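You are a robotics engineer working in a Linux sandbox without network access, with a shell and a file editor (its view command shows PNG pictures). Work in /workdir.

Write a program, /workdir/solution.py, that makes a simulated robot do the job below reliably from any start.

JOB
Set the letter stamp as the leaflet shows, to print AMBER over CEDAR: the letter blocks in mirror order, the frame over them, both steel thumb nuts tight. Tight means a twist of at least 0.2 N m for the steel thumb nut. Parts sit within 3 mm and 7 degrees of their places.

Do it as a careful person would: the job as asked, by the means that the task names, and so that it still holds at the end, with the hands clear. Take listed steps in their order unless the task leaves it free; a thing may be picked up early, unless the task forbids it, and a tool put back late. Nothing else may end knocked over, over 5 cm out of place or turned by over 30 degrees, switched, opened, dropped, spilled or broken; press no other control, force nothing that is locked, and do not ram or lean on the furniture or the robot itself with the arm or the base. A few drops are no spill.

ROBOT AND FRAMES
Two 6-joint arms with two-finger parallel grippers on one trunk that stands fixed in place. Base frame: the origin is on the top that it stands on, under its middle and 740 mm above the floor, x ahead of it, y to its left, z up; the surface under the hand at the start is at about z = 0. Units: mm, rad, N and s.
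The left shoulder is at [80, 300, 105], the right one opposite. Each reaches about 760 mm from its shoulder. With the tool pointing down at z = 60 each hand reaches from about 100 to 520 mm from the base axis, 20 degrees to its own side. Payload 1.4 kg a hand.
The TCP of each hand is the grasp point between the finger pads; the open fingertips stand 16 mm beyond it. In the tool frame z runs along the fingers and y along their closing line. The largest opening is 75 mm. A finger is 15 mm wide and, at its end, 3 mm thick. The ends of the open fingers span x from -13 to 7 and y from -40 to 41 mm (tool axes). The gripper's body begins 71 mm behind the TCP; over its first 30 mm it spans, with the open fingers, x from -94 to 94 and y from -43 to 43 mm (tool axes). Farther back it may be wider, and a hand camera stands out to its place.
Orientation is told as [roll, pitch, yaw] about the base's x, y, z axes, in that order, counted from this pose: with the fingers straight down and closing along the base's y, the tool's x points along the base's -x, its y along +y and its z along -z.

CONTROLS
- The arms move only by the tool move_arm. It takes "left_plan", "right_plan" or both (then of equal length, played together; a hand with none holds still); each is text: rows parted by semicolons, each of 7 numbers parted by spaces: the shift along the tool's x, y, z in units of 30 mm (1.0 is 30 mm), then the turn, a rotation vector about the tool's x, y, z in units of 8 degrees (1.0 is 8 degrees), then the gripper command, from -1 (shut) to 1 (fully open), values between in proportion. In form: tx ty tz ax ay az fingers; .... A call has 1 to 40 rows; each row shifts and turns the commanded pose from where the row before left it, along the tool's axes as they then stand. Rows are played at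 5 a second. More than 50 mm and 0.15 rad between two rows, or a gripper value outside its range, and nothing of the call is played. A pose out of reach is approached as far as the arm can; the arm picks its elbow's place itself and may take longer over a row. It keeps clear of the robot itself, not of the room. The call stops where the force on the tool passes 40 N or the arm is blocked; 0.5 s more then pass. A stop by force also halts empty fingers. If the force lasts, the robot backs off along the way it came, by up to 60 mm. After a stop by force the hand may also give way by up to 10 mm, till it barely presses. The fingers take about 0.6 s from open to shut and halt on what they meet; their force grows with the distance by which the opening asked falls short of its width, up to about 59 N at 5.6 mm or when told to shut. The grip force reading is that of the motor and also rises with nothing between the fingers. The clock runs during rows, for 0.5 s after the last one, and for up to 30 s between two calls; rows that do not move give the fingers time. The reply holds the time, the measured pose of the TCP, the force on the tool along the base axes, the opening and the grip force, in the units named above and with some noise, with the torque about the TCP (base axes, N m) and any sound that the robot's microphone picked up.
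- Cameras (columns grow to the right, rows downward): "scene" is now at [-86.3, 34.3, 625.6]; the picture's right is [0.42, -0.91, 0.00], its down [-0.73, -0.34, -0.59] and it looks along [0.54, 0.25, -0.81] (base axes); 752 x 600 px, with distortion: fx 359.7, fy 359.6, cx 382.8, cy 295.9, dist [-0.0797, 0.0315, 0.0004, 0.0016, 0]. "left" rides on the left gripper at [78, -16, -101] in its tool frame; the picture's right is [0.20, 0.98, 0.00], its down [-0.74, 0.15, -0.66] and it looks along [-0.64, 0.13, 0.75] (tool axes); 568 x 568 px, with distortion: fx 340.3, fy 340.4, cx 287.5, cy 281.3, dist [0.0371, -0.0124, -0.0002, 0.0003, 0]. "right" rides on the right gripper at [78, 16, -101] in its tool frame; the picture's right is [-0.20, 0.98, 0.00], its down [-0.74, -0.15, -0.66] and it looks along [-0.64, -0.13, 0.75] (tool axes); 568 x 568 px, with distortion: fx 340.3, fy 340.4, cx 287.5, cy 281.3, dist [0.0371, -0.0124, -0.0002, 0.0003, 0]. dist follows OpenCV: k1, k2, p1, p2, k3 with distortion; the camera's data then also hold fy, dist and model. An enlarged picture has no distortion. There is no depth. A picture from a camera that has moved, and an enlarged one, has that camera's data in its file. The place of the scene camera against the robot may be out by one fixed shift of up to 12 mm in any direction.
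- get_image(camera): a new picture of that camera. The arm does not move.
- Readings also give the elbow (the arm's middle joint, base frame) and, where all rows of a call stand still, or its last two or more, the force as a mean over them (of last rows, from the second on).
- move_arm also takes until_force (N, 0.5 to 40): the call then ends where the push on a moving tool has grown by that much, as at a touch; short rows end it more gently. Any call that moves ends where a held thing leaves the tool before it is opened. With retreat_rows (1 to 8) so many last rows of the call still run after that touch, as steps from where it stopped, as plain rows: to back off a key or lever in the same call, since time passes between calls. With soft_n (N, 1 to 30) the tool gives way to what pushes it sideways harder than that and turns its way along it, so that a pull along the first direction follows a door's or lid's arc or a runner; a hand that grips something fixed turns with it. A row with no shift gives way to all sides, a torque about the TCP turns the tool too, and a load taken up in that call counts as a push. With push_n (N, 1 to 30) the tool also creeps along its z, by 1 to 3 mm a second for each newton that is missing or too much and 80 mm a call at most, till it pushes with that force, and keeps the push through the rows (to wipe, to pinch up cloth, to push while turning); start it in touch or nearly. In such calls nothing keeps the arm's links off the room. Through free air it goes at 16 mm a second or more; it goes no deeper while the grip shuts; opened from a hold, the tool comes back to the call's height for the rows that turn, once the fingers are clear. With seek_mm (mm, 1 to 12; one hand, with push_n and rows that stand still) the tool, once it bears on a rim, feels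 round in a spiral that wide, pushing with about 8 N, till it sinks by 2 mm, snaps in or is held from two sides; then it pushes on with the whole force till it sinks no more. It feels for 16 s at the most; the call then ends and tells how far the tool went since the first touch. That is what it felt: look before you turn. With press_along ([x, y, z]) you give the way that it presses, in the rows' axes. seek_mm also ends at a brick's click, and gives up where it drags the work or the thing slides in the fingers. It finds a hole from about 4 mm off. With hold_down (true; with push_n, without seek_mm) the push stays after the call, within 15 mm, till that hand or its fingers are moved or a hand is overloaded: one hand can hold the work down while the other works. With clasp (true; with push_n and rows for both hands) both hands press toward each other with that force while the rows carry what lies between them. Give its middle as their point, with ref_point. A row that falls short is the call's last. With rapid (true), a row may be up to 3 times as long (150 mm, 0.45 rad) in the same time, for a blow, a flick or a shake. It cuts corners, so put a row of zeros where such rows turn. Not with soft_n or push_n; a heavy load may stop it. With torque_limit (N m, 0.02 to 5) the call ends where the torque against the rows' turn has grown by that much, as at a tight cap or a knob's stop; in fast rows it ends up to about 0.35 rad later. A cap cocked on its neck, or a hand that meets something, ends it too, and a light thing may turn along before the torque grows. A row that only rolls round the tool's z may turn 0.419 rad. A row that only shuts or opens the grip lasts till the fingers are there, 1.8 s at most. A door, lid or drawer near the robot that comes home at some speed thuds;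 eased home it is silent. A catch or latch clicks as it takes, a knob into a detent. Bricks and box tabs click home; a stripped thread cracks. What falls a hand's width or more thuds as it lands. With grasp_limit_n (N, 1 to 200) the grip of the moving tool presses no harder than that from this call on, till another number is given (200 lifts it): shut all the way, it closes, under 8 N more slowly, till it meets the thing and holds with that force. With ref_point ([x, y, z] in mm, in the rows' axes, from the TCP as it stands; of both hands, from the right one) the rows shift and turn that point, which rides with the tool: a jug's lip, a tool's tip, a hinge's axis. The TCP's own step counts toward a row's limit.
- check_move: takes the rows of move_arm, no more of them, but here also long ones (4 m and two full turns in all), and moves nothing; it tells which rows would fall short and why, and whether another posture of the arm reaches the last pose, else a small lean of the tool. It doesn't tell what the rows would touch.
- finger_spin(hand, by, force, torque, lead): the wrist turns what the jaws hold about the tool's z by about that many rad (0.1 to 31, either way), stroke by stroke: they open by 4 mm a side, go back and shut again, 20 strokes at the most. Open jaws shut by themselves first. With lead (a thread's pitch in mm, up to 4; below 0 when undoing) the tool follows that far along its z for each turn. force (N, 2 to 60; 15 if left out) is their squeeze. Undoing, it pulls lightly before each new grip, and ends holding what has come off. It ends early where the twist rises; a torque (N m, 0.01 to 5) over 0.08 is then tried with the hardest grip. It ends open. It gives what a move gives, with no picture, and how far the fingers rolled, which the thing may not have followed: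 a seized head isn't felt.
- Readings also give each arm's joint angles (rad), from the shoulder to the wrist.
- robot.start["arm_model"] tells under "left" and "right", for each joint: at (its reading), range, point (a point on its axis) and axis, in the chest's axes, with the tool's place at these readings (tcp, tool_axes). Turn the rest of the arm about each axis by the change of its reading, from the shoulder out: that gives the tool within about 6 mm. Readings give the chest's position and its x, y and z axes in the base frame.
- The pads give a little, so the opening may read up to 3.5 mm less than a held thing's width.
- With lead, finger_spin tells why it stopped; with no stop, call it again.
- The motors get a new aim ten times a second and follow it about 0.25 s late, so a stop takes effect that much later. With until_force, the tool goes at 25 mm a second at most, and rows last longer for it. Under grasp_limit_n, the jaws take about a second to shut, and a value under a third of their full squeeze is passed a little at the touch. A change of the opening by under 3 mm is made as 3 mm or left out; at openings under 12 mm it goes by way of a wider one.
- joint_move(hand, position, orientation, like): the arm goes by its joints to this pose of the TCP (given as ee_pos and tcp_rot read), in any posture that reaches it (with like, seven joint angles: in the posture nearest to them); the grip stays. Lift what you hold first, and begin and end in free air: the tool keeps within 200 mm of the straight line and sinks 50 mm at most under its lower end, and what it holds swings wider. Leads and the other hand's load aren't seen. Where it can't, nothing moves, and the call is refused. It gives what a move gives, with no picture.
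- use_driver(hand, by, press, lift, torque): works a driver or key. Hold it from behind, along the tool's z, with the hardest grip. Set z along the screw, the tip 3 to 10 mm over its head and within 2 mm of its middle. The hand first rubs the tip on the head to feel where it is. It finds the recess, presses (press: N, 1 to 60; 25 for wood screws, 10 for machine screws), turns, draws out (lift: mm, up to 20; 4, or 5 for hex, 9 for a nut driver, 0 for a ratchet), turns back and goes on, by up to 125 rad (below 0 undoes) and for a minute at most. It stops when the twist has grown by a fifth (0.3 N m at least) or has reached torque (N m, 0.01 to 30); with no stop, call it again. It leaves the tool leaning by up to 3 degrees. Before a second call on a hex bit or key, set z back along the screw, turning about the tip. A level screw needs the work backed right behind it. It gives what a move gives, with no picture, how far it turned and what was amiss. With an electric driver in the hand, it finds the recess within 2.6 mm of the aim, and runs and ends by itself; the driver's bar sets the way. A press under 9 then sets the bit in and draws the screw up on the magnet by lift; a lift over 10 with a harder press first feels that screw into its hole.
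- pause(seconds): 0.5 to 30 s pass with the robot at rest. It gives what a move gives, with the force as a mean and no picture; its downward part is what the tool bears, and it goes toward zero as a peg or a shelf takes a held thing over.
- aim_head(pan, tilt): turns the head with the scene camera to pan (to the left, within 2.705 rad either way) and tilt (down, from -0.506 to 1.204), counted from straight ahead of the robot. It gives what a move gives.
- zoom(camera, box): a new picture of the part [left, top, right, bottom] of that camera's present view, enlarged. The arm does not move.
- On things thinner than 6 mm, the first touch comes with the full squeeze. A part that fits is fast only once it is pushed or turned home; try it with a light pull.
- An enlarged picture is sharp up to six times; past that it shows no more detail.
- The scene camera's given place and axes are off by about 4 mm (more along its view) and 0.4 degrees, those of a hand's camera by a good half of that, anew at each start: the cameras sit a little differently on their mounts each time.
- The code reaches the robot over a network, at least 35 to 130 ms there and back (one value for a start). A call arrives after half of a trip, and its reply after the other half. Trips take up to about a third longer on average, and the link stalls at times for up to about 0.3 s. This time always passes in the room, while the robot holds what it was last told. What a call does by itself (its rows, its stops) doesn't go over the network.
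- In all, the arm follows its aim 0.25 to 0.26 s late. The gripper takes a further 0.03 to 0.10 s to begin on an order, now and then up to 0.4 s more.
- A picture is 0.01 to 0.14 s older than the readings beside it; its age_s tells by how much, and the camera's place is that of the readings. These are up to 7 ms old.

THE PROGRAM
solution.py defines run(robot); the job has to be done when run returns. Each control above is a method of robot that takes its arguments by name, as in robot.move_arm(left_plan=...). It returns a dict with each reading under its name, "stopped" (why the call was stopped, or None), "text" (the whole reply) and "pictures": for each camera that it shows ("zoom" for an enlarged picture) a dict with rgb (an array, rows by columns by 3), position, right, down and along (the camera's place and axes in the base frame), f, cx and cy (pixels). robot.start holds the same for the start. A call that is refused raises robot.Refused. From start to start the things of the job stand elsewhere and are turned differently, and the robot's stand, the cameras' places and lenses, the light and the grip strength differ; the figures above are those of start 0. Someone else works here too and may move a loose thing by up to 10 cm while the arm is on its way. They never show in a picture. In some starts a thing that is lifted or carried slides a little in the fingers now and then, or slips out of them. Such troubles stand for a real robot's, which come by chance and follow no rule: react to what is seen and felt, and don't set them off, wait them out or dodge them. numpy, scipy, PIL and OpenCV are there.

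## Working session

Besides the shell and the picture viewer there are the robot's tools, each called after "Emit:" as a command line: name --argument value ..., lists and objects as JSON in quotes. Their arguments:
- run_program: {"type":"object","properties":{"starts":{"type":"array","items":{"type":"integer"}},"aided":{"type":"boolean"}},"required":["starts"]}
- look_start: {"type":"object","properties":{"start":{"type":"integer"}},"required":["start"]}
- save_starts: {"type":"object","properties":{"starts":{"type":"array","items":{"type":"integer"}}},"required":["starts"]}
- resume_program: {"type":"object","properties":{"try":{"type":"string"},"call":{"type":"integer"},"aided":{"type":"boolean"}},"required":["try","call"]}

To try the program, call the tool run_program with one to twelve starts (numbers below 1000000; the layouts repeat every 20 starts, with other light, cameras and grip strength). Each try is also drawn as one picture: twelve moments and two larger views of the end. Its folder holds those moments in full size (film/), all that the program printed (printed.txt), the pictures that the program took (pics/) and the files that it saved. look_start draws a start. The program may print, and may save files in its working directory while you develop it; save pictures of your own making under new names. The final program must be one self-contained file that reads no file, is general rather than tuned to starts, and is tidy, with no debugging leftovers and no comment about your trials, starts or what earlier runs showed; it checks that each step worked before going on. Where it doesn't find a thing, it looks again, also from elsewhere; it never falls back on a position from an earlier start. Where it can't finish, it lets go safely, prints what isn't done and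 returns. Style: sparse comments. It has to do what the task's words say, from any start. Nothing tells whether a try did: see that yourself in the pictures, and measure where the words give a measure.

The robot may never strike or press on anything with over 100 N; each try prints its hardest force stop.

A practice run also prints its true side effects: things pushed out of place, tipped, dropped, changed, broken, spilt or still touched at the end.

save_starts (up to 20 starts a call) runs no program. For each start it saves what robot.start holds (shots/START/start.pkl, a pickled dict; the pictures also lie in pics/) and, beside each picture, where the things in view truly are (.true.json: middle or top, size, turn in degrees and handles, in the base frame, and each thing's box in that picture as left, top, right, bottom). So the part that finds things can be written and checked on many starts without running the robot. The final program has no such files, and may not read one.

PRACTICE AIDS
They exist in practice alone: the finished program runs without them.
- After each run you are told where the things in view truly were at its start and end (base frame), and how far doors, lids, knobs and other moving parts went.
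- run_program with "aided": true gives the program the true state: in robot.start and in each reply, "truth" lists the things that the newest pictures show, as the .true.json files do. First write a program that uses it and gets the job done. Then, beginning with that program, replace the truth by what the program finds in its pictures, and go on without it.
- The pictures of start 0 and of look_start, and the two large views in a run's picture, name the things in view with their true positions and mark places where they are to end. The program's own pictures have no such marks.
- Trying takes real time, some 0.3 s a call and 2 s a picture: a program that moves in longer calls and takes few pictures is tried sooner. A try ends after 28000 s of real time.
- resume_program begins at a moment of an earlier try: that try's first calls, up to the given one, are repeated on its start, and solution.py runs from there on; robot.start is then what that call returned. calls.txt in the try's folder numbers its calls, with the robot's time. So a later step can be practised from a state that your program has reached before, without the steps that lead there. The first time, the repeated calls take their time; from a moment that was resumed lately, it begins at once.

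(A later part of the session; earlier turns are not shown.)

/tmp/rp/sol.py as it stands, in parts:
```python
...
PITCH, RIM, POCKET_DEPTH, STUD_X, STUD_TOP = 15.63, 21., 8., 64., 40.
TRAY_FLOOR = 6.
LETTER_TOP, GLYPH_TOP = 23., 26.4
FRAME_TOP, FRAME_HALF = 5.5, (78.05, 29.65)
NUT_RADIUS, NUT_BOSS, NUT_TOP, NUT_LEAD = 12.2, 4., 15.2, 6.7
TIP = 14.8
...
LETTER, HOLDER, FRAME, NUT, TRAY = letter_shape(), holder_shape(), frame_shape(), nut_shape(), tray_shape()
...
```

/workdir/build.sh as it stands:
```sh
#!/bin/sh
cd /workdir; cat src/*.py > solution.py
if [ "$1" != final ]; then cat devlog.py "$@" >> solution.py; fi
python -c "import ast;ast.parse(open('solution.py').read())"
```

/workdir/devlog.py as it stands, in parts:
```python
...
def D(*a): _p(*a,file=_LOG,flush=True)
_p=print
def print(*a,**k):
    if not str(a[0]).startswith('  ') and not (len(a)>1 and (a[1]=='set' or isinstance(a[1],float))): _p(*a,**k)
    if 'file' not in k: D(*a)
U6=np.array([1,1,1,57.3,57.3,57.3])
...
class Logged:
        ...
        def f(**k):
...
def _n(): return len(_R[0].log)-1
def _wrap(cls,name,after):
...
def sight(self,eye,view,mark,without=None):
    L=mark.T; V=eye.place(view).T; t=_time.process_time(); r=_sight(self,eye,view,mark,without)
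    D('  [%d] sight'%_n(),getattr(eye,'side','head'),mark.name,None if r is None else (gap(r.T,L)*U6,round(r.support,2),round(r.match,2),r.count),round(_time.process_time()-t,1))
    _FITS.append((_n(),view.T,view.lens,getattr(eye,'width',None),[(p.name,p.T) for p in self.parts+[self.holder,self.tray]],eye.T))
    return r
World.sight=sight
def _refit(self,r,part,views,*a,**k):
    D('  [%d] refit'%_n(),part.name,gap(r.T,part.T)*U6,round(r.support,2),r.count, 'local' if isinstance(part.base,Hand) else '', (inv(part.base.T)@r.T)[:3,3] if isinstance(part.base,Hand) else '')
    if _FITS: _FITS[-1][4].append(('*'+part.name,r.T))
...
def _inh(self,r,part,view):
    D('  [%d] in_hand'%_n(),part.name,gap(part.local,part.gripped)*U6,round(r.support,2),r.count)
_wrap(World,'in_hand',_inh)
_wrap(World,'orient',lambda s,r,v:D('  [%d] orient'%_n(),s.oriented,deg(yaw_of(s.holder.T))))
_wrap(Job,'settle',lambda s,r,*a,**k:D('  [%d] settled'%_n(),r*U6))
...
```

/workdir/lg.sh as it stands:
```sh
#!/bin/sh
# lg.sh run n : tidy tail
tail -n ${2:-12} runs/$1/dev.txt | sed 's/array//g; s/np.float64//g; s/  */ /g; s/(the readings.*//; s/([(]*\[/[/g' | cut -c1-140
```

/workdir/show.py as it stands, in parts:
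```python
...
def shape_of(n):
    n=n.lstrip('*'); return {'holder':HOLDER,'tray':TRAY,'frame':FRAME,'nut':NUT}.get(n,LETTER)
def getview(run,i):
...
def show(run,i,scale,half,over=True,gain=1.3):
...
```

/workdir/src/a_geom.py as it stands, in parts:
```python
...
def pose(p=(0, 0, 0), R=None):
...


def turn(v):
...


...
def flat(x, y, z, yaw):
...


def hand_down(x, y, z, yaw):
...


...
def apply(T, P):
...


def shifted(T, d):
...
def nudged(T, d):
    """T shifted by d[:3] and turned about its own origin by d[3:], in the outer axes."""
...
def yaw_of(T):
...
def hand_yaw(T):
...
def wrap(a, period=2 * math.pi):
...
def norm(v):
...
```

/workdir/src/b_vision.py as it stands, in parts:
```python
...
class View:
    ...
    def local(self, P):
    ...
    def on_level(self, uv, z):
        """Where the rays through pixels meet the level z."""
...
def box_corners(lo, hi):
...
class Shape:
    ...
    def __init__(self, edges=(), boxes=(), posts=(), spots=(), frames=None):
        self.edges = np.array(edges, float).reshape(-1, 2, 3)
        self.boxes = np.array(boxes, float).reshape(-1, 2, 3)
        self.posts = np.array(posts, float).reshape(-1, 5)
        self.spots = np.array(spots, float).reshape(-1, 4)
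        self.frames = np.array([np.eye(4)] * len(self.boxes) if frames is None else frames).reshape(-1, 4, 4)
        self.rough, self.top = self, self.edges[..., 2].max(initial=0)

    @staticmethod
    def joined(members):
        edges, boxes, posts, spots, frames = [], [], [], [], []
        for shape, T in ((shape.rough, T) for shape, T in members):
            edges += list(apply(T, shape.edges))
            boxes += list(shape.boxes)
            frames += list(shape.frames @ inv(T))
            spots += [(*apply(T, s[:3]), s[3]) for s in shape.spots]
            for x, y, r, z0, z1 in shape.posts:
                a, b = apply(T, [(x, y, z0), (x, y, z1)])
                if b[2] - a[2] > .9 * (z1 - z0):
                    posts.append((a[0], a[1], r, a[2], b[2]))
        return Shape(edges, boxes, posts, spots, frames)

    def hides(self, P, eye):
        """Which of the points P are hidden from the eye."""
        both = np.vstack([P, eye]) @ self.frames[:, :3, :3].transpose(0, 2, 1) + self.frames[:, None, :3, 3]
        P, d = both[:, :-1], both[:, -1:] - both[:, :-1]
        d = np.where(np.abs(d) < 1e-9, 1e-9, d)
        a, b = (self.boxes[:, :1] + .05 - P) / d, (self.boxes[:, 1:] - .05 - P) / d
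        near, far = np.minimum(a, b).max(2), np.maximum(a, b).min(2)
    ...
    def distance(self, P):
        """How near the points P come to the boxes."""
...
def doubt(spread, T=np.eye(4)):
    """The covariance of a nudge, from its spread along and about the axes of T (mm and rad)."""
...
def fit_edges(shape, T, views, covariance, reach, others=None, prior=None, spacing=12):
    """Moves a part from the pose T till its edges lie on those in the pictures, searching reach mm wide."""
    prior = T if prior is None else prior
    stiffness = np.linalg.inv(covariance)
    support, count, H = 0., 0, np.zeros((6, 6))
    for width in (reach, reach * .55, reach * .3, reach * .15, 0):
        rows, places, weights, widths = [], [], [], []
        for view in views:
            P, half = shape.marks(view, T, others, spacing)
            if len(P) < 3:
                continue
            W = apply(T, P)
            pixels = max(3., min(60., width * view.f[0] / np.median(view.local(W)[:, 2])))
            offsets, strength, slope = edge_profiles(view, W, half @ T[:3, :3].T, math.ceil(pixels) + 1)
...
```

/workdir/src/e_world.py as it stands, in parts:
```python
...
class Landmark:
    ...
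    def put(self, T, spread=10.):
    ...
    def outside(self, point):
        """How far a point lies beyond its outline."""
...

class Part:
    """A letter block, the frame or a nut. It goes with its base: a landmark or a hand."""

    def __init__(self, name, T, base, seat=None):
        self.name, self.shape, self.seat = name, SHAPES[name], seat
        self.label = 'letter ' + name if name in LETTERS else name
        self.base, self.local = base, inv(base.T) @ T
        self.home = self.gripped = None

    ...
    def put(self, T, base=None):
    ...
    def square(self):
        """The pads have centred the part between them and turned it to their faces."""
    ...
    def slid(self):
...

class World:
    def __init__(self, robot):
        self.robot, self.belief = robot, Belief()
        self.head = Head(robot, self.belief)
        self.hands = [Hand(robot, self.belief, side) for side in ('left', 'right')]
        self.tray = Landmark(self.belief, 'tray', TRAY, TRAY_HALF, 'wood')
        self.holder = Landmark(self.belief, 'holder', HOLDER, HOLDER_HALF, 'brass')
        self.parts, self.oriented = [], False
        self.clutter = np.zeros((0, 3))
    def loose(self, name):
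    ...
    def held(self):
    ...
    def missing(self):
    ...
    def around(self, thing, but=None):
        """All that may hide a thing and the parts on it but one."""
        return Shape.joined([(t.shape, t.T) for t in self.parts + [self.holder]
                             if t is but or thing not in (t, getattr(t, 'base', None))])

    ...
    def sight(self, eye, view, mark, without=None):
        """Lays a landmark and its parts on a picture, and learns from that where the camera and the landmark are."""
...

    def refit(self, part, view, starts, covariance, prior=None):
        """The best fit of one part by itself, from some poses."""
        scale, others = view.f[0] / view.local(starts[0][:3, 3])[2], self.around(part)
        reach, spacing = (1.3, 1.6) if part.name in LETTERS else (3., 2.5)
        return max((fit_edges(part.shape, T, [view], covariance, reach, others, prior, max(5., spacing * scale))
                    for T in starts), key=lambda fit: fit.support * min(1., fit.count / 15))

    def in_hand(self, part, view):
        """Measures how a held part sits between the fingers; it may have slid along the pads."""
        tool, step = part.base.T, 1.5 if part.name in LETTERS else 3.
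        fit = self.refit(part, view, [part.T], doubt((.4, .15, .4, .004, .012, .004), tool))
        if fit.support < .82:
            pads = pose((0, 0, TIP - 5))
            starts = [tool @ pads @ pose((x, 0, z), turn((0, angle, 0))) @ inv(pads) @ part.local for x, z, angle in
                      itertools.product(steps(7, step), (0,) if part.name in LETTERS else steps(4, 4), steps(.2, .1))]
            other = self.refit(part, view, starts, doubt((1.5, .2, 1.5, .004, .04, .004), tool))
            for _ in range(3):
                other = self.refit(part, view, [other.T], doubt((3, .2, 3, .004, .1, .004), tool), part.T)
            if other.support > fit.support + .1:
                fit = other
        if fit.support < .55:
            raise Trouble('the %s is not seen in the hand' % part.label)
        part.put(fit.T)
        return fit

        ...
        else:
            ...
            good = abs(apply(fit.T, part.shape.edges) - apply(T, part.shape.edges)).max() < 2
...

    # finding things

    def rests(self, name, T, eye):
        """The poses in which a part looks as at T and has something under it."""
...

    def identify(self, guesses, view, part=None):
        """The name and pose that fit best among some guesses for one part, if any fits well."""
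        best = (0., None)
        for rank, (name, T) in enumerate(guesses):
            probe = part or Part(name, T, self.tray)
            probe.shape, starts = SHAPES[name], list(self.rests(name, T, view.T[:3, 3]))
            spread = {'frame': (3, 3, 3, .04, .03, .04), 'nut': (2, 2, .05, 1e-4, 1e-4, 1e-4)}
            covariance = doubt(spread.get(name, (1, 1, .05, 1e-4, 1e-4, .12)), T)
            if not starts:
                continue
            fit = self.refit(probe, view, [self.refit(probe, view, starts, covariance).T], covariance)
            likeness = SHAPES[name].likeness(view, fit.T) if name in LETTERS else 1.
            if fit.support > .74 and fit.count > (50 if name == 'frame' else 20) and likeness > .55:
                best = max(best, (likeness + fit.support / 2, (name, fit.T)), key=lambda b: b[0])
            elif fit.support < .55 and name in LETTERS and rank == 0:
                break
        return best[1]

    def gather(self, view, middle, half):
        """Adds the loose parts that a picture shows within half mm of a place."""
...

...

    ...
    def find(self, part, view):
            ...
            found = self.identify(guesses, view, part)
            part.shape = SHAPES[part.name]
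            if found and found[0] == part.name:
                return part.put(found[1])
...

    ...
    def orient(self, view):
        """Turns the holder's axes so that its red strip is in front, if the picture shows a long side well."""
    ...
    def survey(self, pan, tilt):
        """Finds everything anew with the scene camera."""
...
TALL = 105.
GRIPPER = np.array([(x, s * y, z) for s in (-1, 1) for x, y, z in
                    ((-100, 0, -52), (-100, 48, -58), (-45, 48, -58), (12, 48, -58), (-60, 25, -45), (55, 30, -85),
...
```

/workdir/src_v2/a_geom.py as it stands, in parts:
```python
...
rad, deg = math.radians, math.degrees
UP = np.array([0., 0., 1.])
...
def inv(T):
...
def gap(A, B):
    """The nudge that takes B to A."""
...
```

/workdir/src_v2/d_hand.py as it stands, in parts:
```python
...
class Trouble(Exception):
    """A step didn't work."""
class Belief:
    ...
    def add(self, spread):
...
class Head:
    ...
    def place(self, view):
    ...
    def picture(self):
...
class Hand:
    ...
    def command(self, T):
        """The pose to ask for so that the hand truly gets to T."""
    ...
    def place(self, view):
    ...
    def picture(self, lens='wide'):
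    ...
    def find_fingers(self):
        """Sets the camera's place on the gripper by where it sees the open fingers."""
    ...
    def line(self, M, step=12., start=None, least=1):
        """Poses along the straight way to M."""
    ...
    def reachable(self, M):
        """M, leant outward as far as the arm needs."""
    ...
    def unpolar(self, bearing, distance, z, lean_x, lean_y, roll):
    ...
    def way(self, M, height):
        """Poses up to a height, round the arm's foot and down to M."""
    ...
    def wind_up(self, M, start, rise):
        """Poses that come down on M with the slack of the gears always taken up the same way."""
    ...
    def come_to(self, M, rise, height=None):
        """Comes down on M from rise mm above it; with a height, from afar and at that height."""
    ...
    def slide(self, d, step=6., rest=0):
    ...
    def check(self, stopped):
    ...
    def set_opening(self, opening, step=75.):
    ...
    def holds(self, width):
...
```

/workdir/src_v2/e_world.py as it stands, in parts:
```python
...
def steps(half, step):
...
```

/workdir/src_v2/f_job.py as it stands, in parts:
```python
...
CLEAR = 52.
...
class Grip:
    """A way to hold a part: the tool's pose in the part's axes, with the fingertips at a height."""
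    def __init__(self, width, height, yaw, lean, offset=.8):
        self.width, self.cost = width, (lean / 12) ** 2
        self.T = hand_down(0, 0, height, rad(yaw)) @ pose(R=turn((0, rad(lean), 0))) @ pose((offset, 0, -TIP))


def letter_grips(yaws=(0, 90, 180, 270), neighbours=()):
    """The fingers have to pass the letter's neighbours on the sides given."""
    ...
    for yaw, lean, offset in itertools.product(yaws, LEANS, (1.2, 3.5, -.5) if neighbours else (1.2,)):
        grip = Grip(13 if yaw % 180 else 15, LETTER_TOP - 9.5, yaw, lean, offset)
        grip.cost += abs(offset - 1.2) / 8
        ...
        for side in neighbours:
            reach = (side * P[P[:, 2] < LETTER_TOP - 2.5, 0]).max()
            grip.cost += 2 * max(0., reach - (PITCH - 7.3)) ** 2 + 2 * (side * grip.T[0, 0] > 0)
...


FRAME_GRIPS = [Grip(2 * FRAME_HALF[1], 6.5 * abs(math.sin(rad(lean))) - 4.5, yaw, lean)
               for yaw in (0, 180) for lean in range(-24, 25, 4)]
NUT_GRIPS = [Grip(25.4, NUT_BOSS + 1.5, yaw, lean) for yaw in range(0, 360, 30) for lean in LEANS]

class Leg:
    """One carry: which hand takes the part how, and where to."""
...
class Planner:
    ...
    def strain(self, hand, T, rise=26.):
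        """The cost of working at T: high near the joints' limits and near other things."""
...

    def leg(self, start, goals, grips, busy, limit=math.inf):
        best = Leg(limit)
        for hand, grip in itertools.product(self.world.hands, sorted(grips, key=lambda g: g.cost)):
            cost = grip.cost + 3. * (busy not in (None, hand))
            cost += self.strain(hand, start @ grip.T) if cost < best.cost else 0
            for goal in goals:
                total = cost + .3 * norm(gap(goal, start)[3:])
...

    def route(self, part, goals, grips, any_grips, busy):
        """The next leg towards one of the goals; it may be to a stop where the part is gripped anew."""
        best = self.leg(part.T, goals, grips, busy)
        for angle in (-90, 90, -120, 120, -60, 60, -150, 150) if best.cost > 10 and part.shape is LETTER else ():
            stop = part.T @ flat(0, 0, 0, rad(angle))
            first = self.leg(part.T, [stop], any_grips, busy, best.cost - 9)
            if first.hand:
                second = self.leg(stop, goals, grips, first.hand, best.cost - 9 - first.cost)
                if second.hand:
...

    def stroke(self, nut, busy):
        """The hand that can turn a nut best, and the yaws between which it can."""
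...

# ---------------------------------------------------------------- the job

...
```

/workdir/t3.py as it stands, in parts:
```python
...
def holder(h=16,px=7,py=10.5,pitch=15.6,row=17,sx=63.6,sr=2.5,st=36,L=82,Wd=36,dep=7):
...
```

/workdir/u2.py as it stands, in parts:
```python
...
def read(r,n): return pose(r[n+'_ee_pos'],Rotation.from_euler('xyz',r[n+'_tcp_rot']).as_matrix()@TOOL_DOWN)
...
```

```bash
cd /workdir && python - <<'EOF'
s=open('src/e_world.py').read()
def rep(a,b,n=1):
    global s
    assert s.count(a)>=1,a
    s=s.replace(a,b)
rep("getattr(t, 'base', None))])","getattr(t, 'base', t))])")
rep('''    def refit(self, part, view, starts, covariance, prior=None):
        """The best fit of one part by itself, from some poses."""
        scale, others = view.f[0] / view.local(starts[0][:3, 3])[2], self.around(part)
        reach, spacing = (1.3, 1.6) if part.name in LETTERS else (3., 2.5)
        return max((fit_edges(part.shape, T, [view], covariance, reach, others, prior, max(5., spacing * scale))
                    for T in starts), key=lambda fit: fit.support * min(1., fit.count / 15))

''','')
rep('''class World:''','''def best_fit(name, view, starts, covariance, others, prior=None):
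    """The best fit of one part by itself, from some poses."""
    scale = view.f[0] / view.local(starts[0][:3, 3])[2]
    reach, spacing = (1.3, 1.6) if name in LETTERS else (3., 2.5)
    return max((fit_edges(SHAPES[name], T, [view], covariance, reach, others, prior, max(5., spacing * scale))
                for T in starts), key=lambda fit: fit.support * min(1., fit.count / 15))


class World:''')
a=s.index('    def in_hand('); b=s.index('    # finding things')
s=s[:a]+'''    def in_hand(self, part, view, standing=False):
        """Measures how a held part sits between the fingers. It may have slid along the pads, or been pushed
        aside by them where it still stands."""
        name, tool, others = part.name, part.base.T, self.around(part)
        step = 1.5 if name in LETTERS else 3.
        if standing:
            covariance = doubt((1, 1, .15, .003, .003, 1e-4 if name == 'nut' else .01), part.T)
            fit = best_fit(name, view, [shifted(part.T, x * tool[:3, 0]) for x in steps(3, step)], covariance, others)
        else:
            fit = best_fit(name, view, [part.T], doubt((.4, .15, .4, .004, .012, .004), tool), others)
        if fit.support < .82 and not standing:
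            pads = pose((0, 0, TIP - 5))
            starts = [tool @ pads @ pose((x, 0, z), turn((0, angle, 0))) @ inv(pads) @ part.local for x, z, angle in
                      itertools.product(steps(7, step), (0,) if name in LETTERS else steps(4, 4), steps(.2, .1))]
            other = best_fit(name, view, starts, doubt((1.5, .2, 1.5, .004, .04, .004), tool), others)
            for _ in range(3):
                other = best_fit(name, view, [other.T], doubt((3, .2, 3, .004, .1, .004), tool), others, part.T)
            if other.support > fit.support + .1:
                fit = other
        if fit.support < .55:
            raise Trouble('the %s is not seen in the hand' % part.label)
        part.put(fit.T)
        return fit

    def check_seat(self, seat, view):
        """Looks whether its part sits in a seat of the holder, and notes what it finds."""
        name, T = SEATS[seat][0], self.holder.T @ SEATS[seat][1]
        self.parts = [p for p in self.parts if p.seat != seat]
        shape, others = SHAPES[name], self.around(None)
        if name == 'nut':
            starts = [shifted(T, z * UP) for z in (0, 2.5, 5, 7)]
            fit = best_fit(name, view, starts, doubt((.2, .2, 2, .01, .01, 1e-4)), others)
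            rise = gap(fit.T, T)[2]
            good, T = -1.5 < rise < 9, shifted(T, rise * UP)
        else:
            fit = best_fit(name, view, [T], doubt((.4, .4, 1, .01, .01, .02 if name in LETTERS else .005), T), others)
            good = abs(apply(fit.T, shape.edges) - apply(T, shape.edges)).max() < 2
            good = good and (name == 'frame' or shape.likeness(view, fit.T) > .5)
        if good and fit.support > .7 and fit.count > 12:
            self.parts.append(Part(name, T, self.holder, seat))
        return fit

'''+s[b:]
a=s.index('    def identify('); b=s.index('    def gather(')
s=s[:a]+'''    def identify(self, guesses, view, part=None):
        """The name and pose that fit best among some guesses for one part, if any fits well."""
        best, others = (0., None), self.around(part)
        for rank, (name, T) in enumerate(guesses):
            spread = {'frame': (3, 3, 3, .04, .03, .04), 'nut': (2, 2, .05, 1e-4, 1e-4, 1e-4)}
            covariance = doubt(spread.get(name, (1, 1, .05, 1e-4, 1e-4, .12)), T)
            fit = best_fit(name, view, list(self.rests(name, T, view.T[:3, 3])) or [T], covariance, others)
            fit = best_fit(name, view, [fit.T], covariance, others)
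            likeness = SHAPES[name].likeness(view, fit.T) if name in LETTERS else 1.
            if fit.support > .74 and fit.count > (50 if name == 'frame' else 20) and likeness > .55:
                best = max(best, (likeness + fit.support / 2, (name, fit.T)), key=lambda b: b[0])
            elif fit.support < .55 and name in LETTERS and rank == 0:
                break
        return best[1]

'''+s[b:]
rep("            part.shape = SHAPES[part.name]\n","")
rep("GRIPPER = np.array","FINGER = np.concatenate([np.linspace((x0, y0, TIP), (x1, y1, -14), 8) for x0, x1 in ((-5.7, -26.5), (.8, -9), (7.3, 7.9))\n                         for y0, y1 in ((0, 0), (2.5, 6.8))])\nGRIPPER = np.array")
open('src/e_world.py','w').write(s)

old=open('src/f_job.py').read()
s=old[:old.index('# ---------------------------------------------------------------- the job')].rstrip()+'\n'
rep("        self.width, self.cost = width, (lean / 12) ** 2\n","        self.width, self.opening, self.cost = width, min(75., width + 12), (lean / 12) ** 2\n")
rep("LETTER_TOP - 9.5","LETTER_TOP - 10.3")
rep("P[:, 2] < LETTER_TOP - 2.5","P[:, 2] < LETTER_TOP - 3.3")
rep('''FRAME_GRIPS = [Grip(2 * FRAME_HALF[1], 6.5 * abs(math.sin(rad(lean))) - 4.5, yaw, lean)
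               for yaw in (0, 180) for lean in range(-24, 25, 4)]
''','''def frame_grips(room):
    """The fingertips reach below the frame as far as there is room under it."""
    return [Grip(2 * FRAME_HALF[1], 6.5 * abs(math.sin(rad(lean))) - min(4.5, room - .8), yaw, lean)
            for yaw in (0, 180) for lean in range(-24, 25, 4)]


''')
rep('''    def leg(self, start, goals, grips, busy, limit=math.inf):
        best = Leg(limit)
        for hand, grip in itertools.product(self.world.hands, sorted(grips, key=lambda g: g.cost)):
            cost = grip.cost + 3. * (busy not in (None, hand))
            cost += self.strain(hand, start @ grip.T) if cost < best.cost else 0
''','''    @staticmethod
    def crowding(T, grip, others):
        """The cost of the fingers' coming near other parts as they close at T."""
        P = np.concatenate([(FINGER + (0, gap / 2, 0)) * (1, side, 1) for gap in (grip.width, grip.opening) for side in (-1, 1)])
        return 3 * max(0., 2.5 - others.distance(apply(T, P))) ** 2

    def leg(self, part, start, goals, grips, busy, limit=math.inf):
        best, others = Leg(limit), self.world.around(part)
        for hand, grip in itertools.product(self.world.hands, sorted(grips, key=lambda g: g.cost)):
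            cost = grip.cost + 3. * (busy not in (None, hand))
            cost += self.strain(hand, start @ grip.T) if cost < best.cost else 0
            cost += self.crowding(start @ grip.T, grip, others) if cost < best.cost else 0
'''.replace("gap / 2","width / 2").replace("for gap in","for width in"))
rep("self.leg(part.T, goals","self.leg(part, part.T, goals")
rep("part.shape is LETTER","part.name in LETTERS")
rep("self.leg(part.T, [stop]","self.leg(part, part.T, [stop]")
rep("self.leg(stop, goals","self.leg(part, stop, goals")
open('src/f_plan.py','w').write(s)
import os; os.remove('src/f_job.py')
EOF
cat > src/g_job.py <<'EOF'


# ---------------------------------------------------------------- the job

class Job:
    def __init__(self, robot):
        self.robot, self.world = robot, World(robot)
        self.planner = Planner(self.world)
        self.holder, self.tray = self.world.holder, self.world.tray
        self.hand, self.tight = None, set()

    # getting about and looking

    def park(self, hand):
        outward = math.copysign(1, hand.chain.point[0, 1])
        hand.check(hand.run(hand.way(hand.reachable(hand.unpolar(outward * rad(15), 200, 165, 0, -.1, 0)), 165)))

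    def use(self, hand):
        if self.hand not in (None, hand):
            self.park(self.hand)
        fresh, self.hand = self.hand is not hand, hand
        return fresh

    def look(self, mark, lens='wide', without=None):
        view = self.hand.picture(lens)
        if not self.world.sight(self.hand, view, mark, without):
            raise Trouble('the %s is not where it was' % mark.name)
        return view

    def look_around(self, mark, enough):
        """Looks at a landmark from several sides with the hands' cameras, till enough() is known."""
        world, options = self.world, []
        for hand, side, along in itertools.product(world.hands, (-1, 1), (0, -.6, .6)):
            T = mark.T @ hand_down(along * mark.half[0], side * (mark.half[1] + 9), 95, side * (along - math.pi / 2))
            options.append((self.planner.strain(hand, T, 0) + abs(along), len(options), hand, T))
        for cost, _, hand, T in sorted(options)[:6]:
            if enough() or cost == math.inf:
                break
            self.use(hand)
            hand.check(hand.run(hand.way(hand.command(T), 150), rest=2))
            view = self.look(mark)
            if not world.oriented:
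                world.orient(view)
            if world.missing():
                world.gather(view, view.on_level((view.w / 2, view.h / 3), 20)[0], 80)

    # carrying

    def arrive(self, hand, T, mark, opening):
        """Brings the empty hand over T; a hand that is new here first looks from higher up."""
        if self.use(hand):
            high = hand.reachable(shifted(hand.command(T), (100 - T[2, 3]) * UP))
            hand.check(hand.run(hand.way(high, 165) + hand.wind_up(high, high, 0), rest=2))
            self.look(mark)
        hand.opening = opening
        hand.come_to(hand.command(T), 7, CLEAR + 22)

    def settle(self, goal, rise, tolerance):
        """Corrects the hand's pose till it is at goal(), which takes a fresh look each time."""
        hand = self.hand
        for attempt in range(5):
            miss = gap(goal(), hand.T)
            if norm(miss[:2]) < tolerance and abs(miss[5]) < rad(tolerance) and norm(miss[3:5]) < rad(1.5) or attempt == 4:
                return miss
            hand.come_to(nudged(hand.aim, miss * (.65 if attempt and norm(miss[:2]) < 1.5 else 1)), rise)

    def take(self, hand, part, grip):
        rise, mark = 19., part.base
        self.arrive(hand, shifted(part.T @ grip.T, rise * UP), mark, grip.opening)

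        def goal():
            self.world.find(part, self.look(mark, without=part))
            return shifted(part.T @ grip.T, rise * UP)

        miss = self.settle(goal, 6, 1.5)
        hand.slide((0, 0, miss[2] - rise), rest=1)
        if not hand.grip(grip.width):
            raise Trouble('the %s was not gripped' % part.label)
        view = self.look(mark, without=part)
        part.home = mark, part.local
        part.put(part.T, hand)
        part.square()
        part.gripped = part.local
        self.world.in_hand(part, view if part.name == 'frame' else hand.picture('close'), standing=True)
        part.gripped = part.local

    def lift_over(self, part, T):
        """Carries the held part to the pose T, clear of what stands on the way."""
        hand = self.hand
        hand.slide(10 * UP, 4)
        hand.come_to(hand.command(T @ inv(part.local)), 6, CLEAR + 4 + norm(part.local[:3, 3]))

    def set_down(self, part, mark, stop):
        """Stands the held part at a stop, which is given in the axes of a landmark."""
        hand = self.hand

        def goal(height):
            return shifted(mark.T @ stop, height * UP) @ inv(part.local)

        hand.come_to(hand.command(goal(10)), 3, 0 if norm(gap(goal(0), hand.T)[:2]) < 15 else CLEAR + 30)
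        view = self.look(mark)
        self.world.in_hand(part, view if part.name == 'frame' else hand.picture('close'))
        hand.come_to(nudged(hand.aim, gap(goal(3), hand.T)), 2)
        self.look(mark)
        hand.slide((0, 0, gap(goal(-.5), hand.T)[2]), 2, rest=1)
        part.put(flat(*part.T[:2, 3], stop[2, 3], yaw_of(part.T)), mark)
        hand.set_opening(min(75, hand.width + 10), 4)
        hand.slide(22 * UP)

    def fetch(self, name, places, grips, any_grips):
        """Takes a part in a grip that suits one of some places on the holder; gives that part and place."""
        for _ in range(4):
            goals = [self.holder.T @ place for place in places]
            legs = [(self.planner.route(p, goals, grips, any_grips, self.hand), p) for p in self.world.loose(name)]
            leg, part = min(legs, key=lambda c: c[0].cost, default=(Leg(), None))
            if not leg.hand:
                break
            mark, goal = part.base, inv(self.holder.T if leg.last else part.base.T) @ leg.goal
            self.take(leg.hand, part, leg.grip)
            if leg.last:
                return part, goal
            self.set_down(part, mark, goal)
        raise Trouble('no %s can be brought to the holder' % label(name))

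    # assembling

    def insert(self, part, entry, sink, tolerance, play):
        """Lowers the held part from the pose entry, where it first meets the holder, till it is seen to be in.
        Gives False if it doesn't go in or has slid by more than play in the fingers."""
        hand, lens = self.hand, 'wide' if part.name == 'frame' else 'close'
        rise, aside = 20 if part.name in LETTERS else 12, np.zeros(3)

        def goal(height):
            view = hand.picture(lens)
            if not self.world.sight(hand, view, self.holder):
                raise Trouble('the holder is not where it was')
            self.world.in_hand(part, view)
            return shifted(self.holder.T @ entry, aside + height * UP) @ inv(part.local)

        self.lift_over(part, shifted(self.holder.T @ entry, 23 * UP))
        self.look(self.holder)
        hand.come_to(nudged(hand.aim, gap(goal(4), hand.T)), rise, 0)
        for offset in (0, 0, .9, -.9, 1.7, -1.7):
            aside = offset * hand.T[:3, 0] * (1, 1, 0)
            miss = self.settle(lambda: goal(3), rise, tolerance)
            if part.slid() > play:
                break
            hover = hand.aim
            hand.slide((0, 0, miss[2] - 3 - sink), 1.5, rest=1)
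            after = gap(goal(0), hand.T)
            if 1.5 < after[2] < 3.5:
                hand.slide(-2.5 * UP, 1.5, rest=1)
                after = gap(goal(0), hand.T)
            self.report(miss, after)
            if after[2] > 3.2:
                return True
            hand.come_to(nudged(hover, after * (1, 1, 0, 0, 0, 0) + miss * (0, 0, 1, 1, 1, 1)), rise, 0)
        return False

    def report(self, *a):
        pass

    def mount(self, name, entries, grips, any_grips, sink, tolerance, play):
        """Brings a part to one of the entries of its seat and sets it in by about sink mm."""
        for _ in range(3):
            part, entry = self.fetch(name, entries, grips, any_grips)
            if self.insert(part, entry, sink, tolerance, play):
                return part
            self.set_down(part, *part.home)
        raise Trouble('the %s does not go into its place' % label(name))

    def leave(self, part, seat, opening):
        """Lets go of a part over its seat and checks that it sits there."""
        self.hand.set_opening(opening, 4)
        part.base, part.local, part.seat = self.holder, SEATS[seat][1], seat
        self.hand.slide(24 * UP, 5, rest=2)
        self.world.check_seat(seat, self.look(self.holder, 'wide' if part.name == 'frame' else 'close', part))
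        if not self.world.seated(seat):
            raise Trouble('the %s does not sit in its place' % part.label)

    def set_row(self, row):
        """Fills five pockets from one end, so that the fingers have a neighbour on one side only."""
        def cost(side):
            name, pocket = SEATS[row[2]]
            return min([self.planner.route(part, [self.holder.T @ pocket], letter_grips((0, 180), (side,)), letter_grips(),
                                           self.hand).cost for part in self.world.loose(name)], default=0)

        seated = self.world.seated
        side = -1 if seated(row[0]) else 1 if seated(row[-1]) else min((-1, 1), key=cost)
        for seat in row[::-side]:
            if not seated(seat):
                name, pocket = SEATS[seat]
                grips = letter_grips((0, 180), [s for s in (-1, 1) if seat + s in row and seated(seat + s)])
                part = self.mount(name, [shifted(pocket, POCKET_DEPTH * UP)], grips, letter_grips(), 6, .6, 3.5)
                self.leave(part, seat, 21)

    def set_frame(self, seat):
        T = self.world.loose('frame')[0].T
        floor = RIM if self.holder.outside(T[:3, 3]) < 5 else TRAY_FLOOR if self.tray.outside(T[:3, 3]) < 30 else 0
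        grips = frame_grips(T[2, 3] - floor)
        part = self.mount('frame', [flat(0, 0, STUD_TOP, yaw) for yaw in (0, math.pi)], grips, grips, 8, .7, 30)
        tips = apply(self.hand.T, box_corners((-5.7, -30, TIP), (7.3, 30, TIP)))[:, 2].min()
        self.hand.slide((0, 0, RIM + 1.5 - min(tips, part.T[2, 3])), 1.5, rest=1)
        self.leave(part, seat, 70)

    def set_nut(self, seat):
        entries = [flat(SEATS[seat][1][0, 3], 0, STUD_TOP, yaw) for yaw in np.radians(np.arange(0, 360, 30))]
        self.leave(self.mount('nut', entries, NUT_GRIPS, NUT_GRIPS, NUT_LEAD, .7, 6), seat, 34)

    def tighten(self, nut):
        """Runs a nut down stroke by stroke, then turns it slowly till the wrist feels it tight."""
        hand, first, last = self.planner.stroke(nut.T, self.hand)
        if not hand or first - last < .9:
            raise Trouble('no hand has room to turn the nut')
        grip, first = Grip(25.4, NUT_BOSS + 1.5, 0, 0, 0), first - .2

        def at(yaw, rise=0.):
            return shifted(flat(*nut.T[:3, 3], yaw), rise * UP) @ grip.T

        def arc(start, end, step=.14):
            return [hand.command(at(a)) for a in np.linspace(start, end, math.ceil(abs(end - start) / step) + 2)[1:]]

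        def look(rise=0.):
            view = self.look(self.holder, 'close', nut)
            fit = best_fit('nut', view, [nut.T], doubt((.1, .1, 1, .005, .005, 1e-4)), self.world.around(nut))
            if fit.support < .5:
                raise Trouble('the nut is not on its stud')
            nut.local = shifted(nut.local, gap(fit.T, nut.T)[2] * UP)
            return at(first, rise)

        def regrip():
            hand.set_opening(34)
            yaw = first + wrap(hand_yaw(hand.T) - first + 2) - 2
            hand.check(hand.run(arc(yaw, first + .2) + arc(first + .2, first), rest=1))
            for _ in range(3):
                miss = gap(look(), hand.T)
                if norm(miss[:2]) < 2.2 and abs(miss[2]) < 2:
                    break
                hand.check(hand.run(hand.line(nudged(hand.aim, miss), 2), rest=1))
            if not hand.grip(grip.width):
                raise Trouble('the nut was not gripped')

        self.arrive(hand, at(first, 18), self.holder, 34)
        miss = self.settle(lambda: look(18), 6, 1.5)
        hand.slide((0, 0, miss[2] - 18))
        free, turned = [.05], 0.
        while turned < 75:
            regrip()
            stopped = hand.run(arc(first, last), rest=1, torque_limit=.25)
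            twist = hand.reply[hand.side + '_torque'][2]
            turned += first - last
            self.report('stroke', deg(first - last), stopped, nut.T[2, 3], hand.reply[hand.side + '_wrist_force'], twist, hand.width)
            if not stopped and twist < np.median(free) + .15:
                free.append(twist)
            elif nut.T[2, 3] < RIM + FRAME_TOP + 2:
                regrip()
                twists = [0.]
                for M in arc(first, first - .7, .05):
                    hand.check(hand.run([M], rest=2))
                    twists.append(hand.reply[hand.side + '_torque'][2] - np.median(free))
                    if min(twists[-2:]) > .36:
                        break
                self.report('twists', np.array(twists))
                if np.minimum(twists[1:], twists[:-1]).max() > .26:
                    hand.set_opening(34, 4)
                    hand.slide(24 * UP, 5)
                    return self.tight.add(nut.seat)
        raise Trouble('the nut does not get tight')

    # the whole

    def back_off(self):
        """Takes the working hand out of the way, with what it still holds."""
        hand, part = self.hand, self.world.held()
        if hand:
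            hand.run([], rest=2)
            if part and hand.width < 7:
                self.world.parts.remove(part)
            if not self.world.held():
                hand.set_opening(min(75, hand.width + 7), 4)
            hand.slide(max(0., 80 - hand.T[2, 3]) * UP, 5)
            self.park(hand)
            self.hand = hand if self.world.held() else None

    def take_stock(self, attempt):
        """Gets the hands clear and empty, and finds where everything is."""
        world = self.world
        self.back_off()
        for hand in world.hands:
            if not hand.lenses:
                self.park(hand)
                hand.find_fingers()
        world.survey(*((0, 1), (.3, .95), (-.3, .95))[attempt % 3])
        if world.held():
            self.set_down(world.held(), *world.held().home)
        self.look_around(self.holder, lambda: world.oriented)
        for mark in (self.tray, self.holder):
            self.look_around(mark, lambda: not world.missing())
        if not world.oriented:
            raise Trouble("the holder's red strip is not in sight")
        self.tight = {seat for seat in self.tight if world.seated(seat)}

    def undone(self):
        return ['the %s is not in its place' % label(name) if not self.world.seated(seat) else 'a nut is not tight'
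                for seat, (name, _) in enumerate(SEATS)
                if not self.world.seated(seat) or (name == 'nut' and seat not in self.tight)]

    def next_stage(self):
        """Does the letters, or else the frame and the nuts; what is done is checked before more is put over it."""
        seated = self.world.seated
        if not all(seated(seat) for seat in range(10)):
            if seated(10):
                raise Trouble('a letter is not seen under the frame')
            for row in (range(5), range(5, 10)):
                self.set_row(row)
            return
        if not seated(10):
            if not self.world.loose('frame'):
                raise Trouble('the frame is not in sight')
            self.set_frame(10)
        for seat in (11, 12):
            if not seated(seat):
                self.set_nut(seat)
            if seat not in self.tight:
                self.tighten(seated(seat))

    def let_go(self):
        """Lowers what is still held till it touches, and opens the hand."""
        hand, part = self.hand, self.world.held()
        if part:
            mark, stop = part.home
            T = mark.T @ stop @ inv(part.local)
            hand.come_to(hand.command(shifted(T, 25 * UP)), 3, CLEAR + 30)
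            hand.run(hand.line(hand.command(T), 2), until_force=8)
            self.world.parts.remove(part)
        self.back_off()

    def run(self):
        stuck, left = 0, len(SEATS) + 1
        for _ in range(20):
            try:
                self.take_stock(stuck)
                if not self.undone():
                    return print('Done: the stamp is set and both nuts are tight.')
                self.next_stage()
            except (Trouble, self.robot.Refused) as trouble:
                print('Looking again:', trouble)
            stuck, left = (0 if len(self.undone()) < left else stuck + 1), min(left, len(self.undone()))
            if stuck > 4:
                break
        try:
            self.let_go()
        except (Trouble, self.robot.Refused) as trouble:
            print('While letting go:', trouble)
        print('Not done:', '; '.join(self.undone()) or 'the last check')


def run(robot):
    Job(robot).run()
EOF
python - <<'EOF'
s=open('/workdir/src/e_world.py').read()
s=s.replace("        self.label = 'letter ' + name if name in LETTERS else name\n","        self.label = label(name)\n")
s=s.replace("class Part:","def label(name):\n    return 'letter ' + name if name in LETTERS else name\n\n\nclass Part:")
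open('/workdir/src/e_world.py','w').write(s)
s=open('/workdir/devlog.py').read()
a=s.index("def _refit(")
b=s.index("_wrap(World,'orient'")
s=s[:a]+'''def _note(self,view,hand,extra=()):
    if _FITS and _FITS[-1][0]==_n(): _FITS.pop()
    _FITS.append((_n(),view.T,view.lens,getattr(hand,'width',None),[(p.name,p.T) for p in self.parts+[self.holder,self.tray]],getattr(hand,'T',None)))
def _inh(self,r,part,view,standing=False):
    D('  [%d] in_hand'%_n(),part.name,'standing' if standing else '',gap(part.local,part.gripped)*U6,round(r.support,2),r.count); _note(self,view,part.base)
_wrap(World,'in_hand',_inh)
def _seat(self,r,seat,view):
    ok=self.seated(seat) is not None
    if ok or r.support>.55 or view.lens=='close': D('  [%d] seat'%_n(),seat,SEATS[seat][0],ok,gap(r.T,self.holder.T@SEATS[seat][1])*U6,round(r.support,2),r.count,round(SHAPES[SEATS[seat][0]].likeness(view,r.T),2) if seat<10 else '')
_wrap(World,'check_seat',_seat)
_find=World.find
def find(self,part,view):
    T=part.T; t=_time.process_time(); _find(self,part,view); D('  [%d] find'%_n(),part.name,gap(part.T,T)*U6,round(_time.process_time()-t,1))
World.find=find
def _gather(self,r,view,*a):
    D('  [%d] gather'%_n(),''.join(p.name if len(p.name)==1 else p.name[0] for p in self.parts),dict(self.missing())); _note(self,view,None)
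_wrap(World,'gather',_gather)
def _survey(self,r,*a):
    D('  survey',' '.join('%s(%.1f,%.1f,%.1f,%.0f)'%(p.name,*p.T[:3,3],deg(yaw_of(p.T))) for p in self.parts+[self.holder,self.tray]))
_wrap(World,'survey',_survey)
def _report(self,*a):
    if isinstance(a[0],str): return D('  [%d]'%_n(),*[round(x,2) if isinstance(x,float) else x[:40] if isinstance(x,str) else x for x in a])
    miss,after=a; R=self.holder.T[:3,:3].T
    D('   try',R@miss[:3],miss[3:]*57,'->',R@after[:3],after[3:]*57,self.hand.reply[self.hand.side+'_wrist_force'])
Job.report=_report
_route=Planner.route
_take=Job.take
def take(self,hand,part,grip):
    D('TAKE',_n(),part.name,hand.side,'lean %.0f'%deg(math.acos(-grip.T[2,2]))); _take(self,hand,part,grip)
Job.take=take
_sd=Job.set_down
def set_down(self,part,*a):
    D('DOWN',_n(),part.name,'slid %.1f'%part.slid()); _sd(self,part,*a)
Job.set_down=set_down
_wrap(Job,'leave',lambda s,r,part,*a:D('SET',_n(),part.name))
_wrap(Job,'tighten',lambda s,r,*a:D('TIGHT',_n()))
'''+s[b:]
s=s.replace("""    if not str(a[0]).startswith('  ') and not (len(a)>1 and (a[1]=='set' or isinstance(a[1],float))): _p(*a,**k)
    if 'file' not in k: D(*a)""","""    _p(*[str(x)[:110] for x in a],**k); D('PRINT',_n(),*a)""")
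s=s.replace("round(r.support,2),round(r.match,2),r.count)","round(r.support,2),r.count)")
open('/workdir/devlog.py','w').write(s)
s=open('/workdir/show.py').read()
s=s.replace("return {'holder':HOLDER,'tray':TRAY,'frame':FRAME,'nut':NUT}.get(n,LETTER)","return dict(SHAPES,holder=HOLDER,tray=TRAY)[n]")
open('/workdir/show.py','w').write(s)
EOF
cat > sm.sh <<'EOF'
#!/bin/sh
for r in "$@"; do echo; printf "== $r "; awk '/^   try/{n++} /^TAKE/{printf "%s",substr($4,1,1)} /^DOWN/{printf "{down %s %s %s}",$2,$3,$5; n=0} /^SET/{printf "%s%s ",$3,(n>1?"(" n ")":""); n=0} /\] stroke/{printf "."} /^TIGHT/{printf "T "} /^PRINT|STOP|HEARD|REFUSED/{print "\n   " substr($0,1,110)}' runs/$r/dev.txt; done; echo
EOF
cat > x4.py <<'EOF'


def _exp(self):
    self.take_stock(0)
Job.run=_exp
EOF
./build.sh x4.py && echo built
```

```text
built
```

Emit:
run_program --starts '[20,23]'

```text
start 20: the program ran to its end; ended at 16 s after 11 calls; force stops 0; side effects: none; picture: runs/023_start20/film.png
truly, at the start (base frame, mm): brass letter holder middle [258.0, 111.0, 21.0], turned -88.0 degrees; letter a middle [396.0, 174.0, 19.0], turned -91.0 degrees; letter a middle [395.0, 132.0, 19.0], turned -91.0 degrees; letter b middle [395.0, 90.0, 19.0], turned -91.0 degrees; letter c middle [394.0, 48.0, 19.0], turned -91.0 degrees; letter d middle [393.0, 6.0, 19.0], turned -91.0 degrees; letter e middle [392.0, -36.0, 19.0], turned -91.0 degrees; letter e middle [391.0, -78.0, 19.0], turned -91.0 degrees; letter m middle [351.0, 91.0, 19.0], turned -91.0 degrees; letter r middle [349.0, 7.0, 19.0], turned -91.0 degrees; letter r middle [348.0, -35.0, 19.0], turned -91.0 degrees; locking frame middle [453.0, 107.0, 21.0], turned -91.0 degrees; steel thumb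 nut middle [451.0, -11.0, 14.0], turned 89.0 degrees; steel thumb nut middle [450.0, -69.0, 14.0], turned 89.0 degrees; mould pipe middle [433.0, -225.0, 50.0], turned -90.0 degrees; mould pipe middle [343.0, -225.0, 50.0], turned -90.0 degrees
truly, at the end (base frame, mm): brass letter holder middle [258.0, 111.0, 21.0], turned -88.0 degrees; letter a middle [396.0, 174.0, 19.0], turned -91.0 degrees; letter a middle [395.0, 132.0, 19.0], turned -91.0 degrees; letter b middle [395.0, 90.0, 19.0], turned -91.0 degrees; letter c middle [394.0, 48.0, 19.0], turned -91.0 degrees; letter d middle [393.0, 6.0, 19.0], turned -91.0 degrees; letter e middle [392.0, -36.0, 19.0], turned -91.0 degrees; letter e middle [391.0, -78.0, 19.0], turned -91.0 degrees; letter m middle [351.0, 91.0, 19.0], turned -91.0 degrees; letter r middle [349.0, 7.0, 19.0], turned -91.0 degrees; letter r middle [348.0, -35.0, 19.0], turned -91.0 degrees; locking frame middle [453.0, 107.0, 21.0], turned -91.0 degrees; steel thumb nut middle [451.0, -11.0, 14.0], turned 89.0 degrees; steel thumb nut middle [450.0, -69.0, 14.0], turned 89.0 degrees; cross divider middle [262.0, 390.0, 29.0], turned -90.0 degrees; cross divider middle [228.0, 390.0, 29.0], turned -90.0 degrees
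calls 12 pics 7

start 23: the program ran to its end; ended at 28 s after 13 calls; force stops 0; side effects: none; picture: runs/023_start23/film.png
truly, at the start (base frame, mm): brass letter holder middle [164.0, 40.0, 21.0], turned 113.0 degrees; letter a middle [332.0, 184.0, 19.0], turned -74.0 degrees; letter a middle [343.0, 144.0, 19.0], turned -74.0 degrees; letter b middle [355.0, 104.0, 19.0], turned -74.0 degrees; letter c middle [367.0, 63.0, 19.0], turned -74.0 degrees; letter d middle [378.0, 23.0, 19.0], turned -74.0 degrees; letter e middle [390.0, -17.0, 19.0], turned -74.0 degrees; letter e middle [402.0, -58.0, 19.0], turned -74.0 degrees; letter m middle [313.0, 91.0, 19.0], turned -74.0 degrees; letter r middle [336.0, 11.0, 19.0], turned -74.0 degrees; letter r middle [348.0, -30.0, 19.0], turned -74.0 degrees; locking frame middle [406.0, 137.0, 21.0], turned -74.0 degrees; steel thumb nut middle [439.0, 24.0, 14.0], turned 106.0 degrees; steel thumb nut middle [455.0, -32.0, 14.0], turned 106.0 degrees; mould pipe middle [433.0, -225.0, 50.0], turned -90.0 degrees; mould pipe middle [343.0, -225.0, 50.0], turned -90.0 degrees
truly, at the end (base frame, mm): brass letter holder middle [164.0, 40.0, 21.0], turned 113.0 degrees; letter a middle [332.0, 184.0, 19.0], turned -74.0 degrees; letter a middle [343.0, 144.0, 19.0], turned -74.0 degrees; letter b middle [355.0, 104.0, 19.0], turned -74.0 degrees; letter c middle [367.0, 63.0, 19.0], turned -74.0 degrees; letter d middle [378.0, 23.0, 19.0], turned -74.0 degrees; letter e middle [390.0, -17.0, 19.0], turned -74.0 degrees; letter e middle [402.0, -58.0, 19.0], turned -74.0 degrees; letter m middle [313.0, 91.0, 19.0], turned -74.0 degrees; letter r middle [336.0, 11.0, 19.0],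 turned -74.0 degrees; letter r middle [348.0, -30.0, 19.0], turned -74.0 degrees; locking frame middle [406.0, 137.0, 21.0], turned -74.0 degrees; steel thumb nut middle [439.0, 24.0, 14.0], turned 106.0 degrees; steel thumb nut middle [455.0, -32.0, 14.0], turned 106.0 degrees; letter l middle [301.0, 132.0, 19.0], turned -74.0 degrees; letter p middle [324.0, 51.0, 19.0], turned -74.0 degrees
calls 14 pics 8
```

```bash
cd /workdir && ./lg.sh 023_start20 20; grep survey runs/023_start20/dev.txt; ./lg.sh 023_start23 20
```

```text
fingers left True [ 2.15 2.42 -2.87 0.03 0.01 -0.03]
fingers right True [-1.84 0.13 -1.15 -0.17 -0.01 0.1 ]
 [8] sight head tray [-3.61, -1.75, 0.3 , 0.12, -1.02, -0.96]), 0.94, 196) 0.2
 [9] sight head holder [-6.28, -0.16, 4.86, 0.36, 0.52, 2.01]), 0.85, 423) 0.4
 [9] orient True -87.9859909750691
 [10] gather fLAPAKCBM {'R': 2, 'E': 2, 'D': 1, 'nut': 2}
 [11] gather fLAPAKCBMnnRETDRE {}
 survey frame(451.0,105.4,21.3,89) L(351.8,131.9,6.2,-91) A(396.3,173.3,6.2,-91) P(350.9,47.4,6.2,-92) A(395.8,131.1,6.2,-91) K(352.3,174.1,
  survey frame(451.0,105.4,21.3,89) L(351.8,131.9,6.2,-91) A(396.3,173.3,6.2,-91) P(350.9,47.4,6.2,-92) A(395.8,131.1,6.2,-91) K(352.3,174.1,6.2,-91) C(394.9,46.7,6.2,-92) B(395.4,88.9,6.2,-92) M(351.3,89.7,6.2,-91) nut(452.7,-12.5,6.2,-0) nut(452.1,-71.0,6.2,0) R(349.8,-37.1,6.2,-91) E(393.8,-37.7,6.2,-91) T(349.2,-79.4,6.2,-91) D(394.3,4.4,6.2,-90) R(350.2,5.1,6.2,-91) E(393.3,-80.1,6.2,-91) holder(258.7,110.3,0.0,-88) tray(405.7,44.6,0.0,-91)
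fingers left True [ 1.43 0.73 0.32 0.03 -0.05 -0.03]
fingers right True [-2.12 -1.1 2.49 -0.08 -0.01 0.07]
 [8] sight head tray [-3.6 , 0.79, -0.02, 0.15, -0.67, -1.55]), 0.98, 189) 0.2
 [9] sight head holder [-2.52, -2.15, 6.07, 0.06, 0.65, -1.09]), 0.83, 397) 0.5
 [9] orient False -67.04120313304645
 [10] gather fPAALKBMC {'R': 2, 'E': 2, 'D': 1, 'nut': 2}
 [11] gather fPAALKBMCnnTDERER {}
 survey frame(401.9,132.6,21.2,-74) P(323.1,46.6,6.2,-73) A(329.2,180.4,6.2,-75) A(341.3,139.9,6.2,-74) L(298.9,127.5,6.2,-74) K(286.8,168.0
 [13] sight left holder [ -9.85, -18.04, 5.08, -3.99, -0.69, 2.98]), 0.95, 150) 0.4
 [13] orient True 113.1514489873015
```

```bash
cd /workdir && python - <<'EOF'
s=open('src/e_world.py').read()
a=s.index("            spread = {'frame': (3, 3, 3"); b=s.index("            likeness = SHAPES[name].likeness")
s=s[:a]+'''            covariance = doubt((2, 2, .05, 1e-4, 1e-4, 1e-4 if name == 'nut' else .1))
            level = flat(*T[:3, 3], yaw_of(T))
            fit = best_fit(name, view, list(self.rests(name, level, view.T[:3, 3])) or [level], covariance, others)
            fit = best_fit(name, view, [fit.T], covariance, others)
            for _ in range(3 if name == 'frame' and fit.support < .85 else 0):
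                aslant = best_fit(name, view, [T, fit.T], doubt((3, 3, 4, .08, .05, .04), T), others)
                fit = aslant if aslant.support > fit.support + .05 else fit
'''+s[b:]
open('src/e_world.py','w').write(s)
EOF
./build.sh
```

```text
(no output)
```

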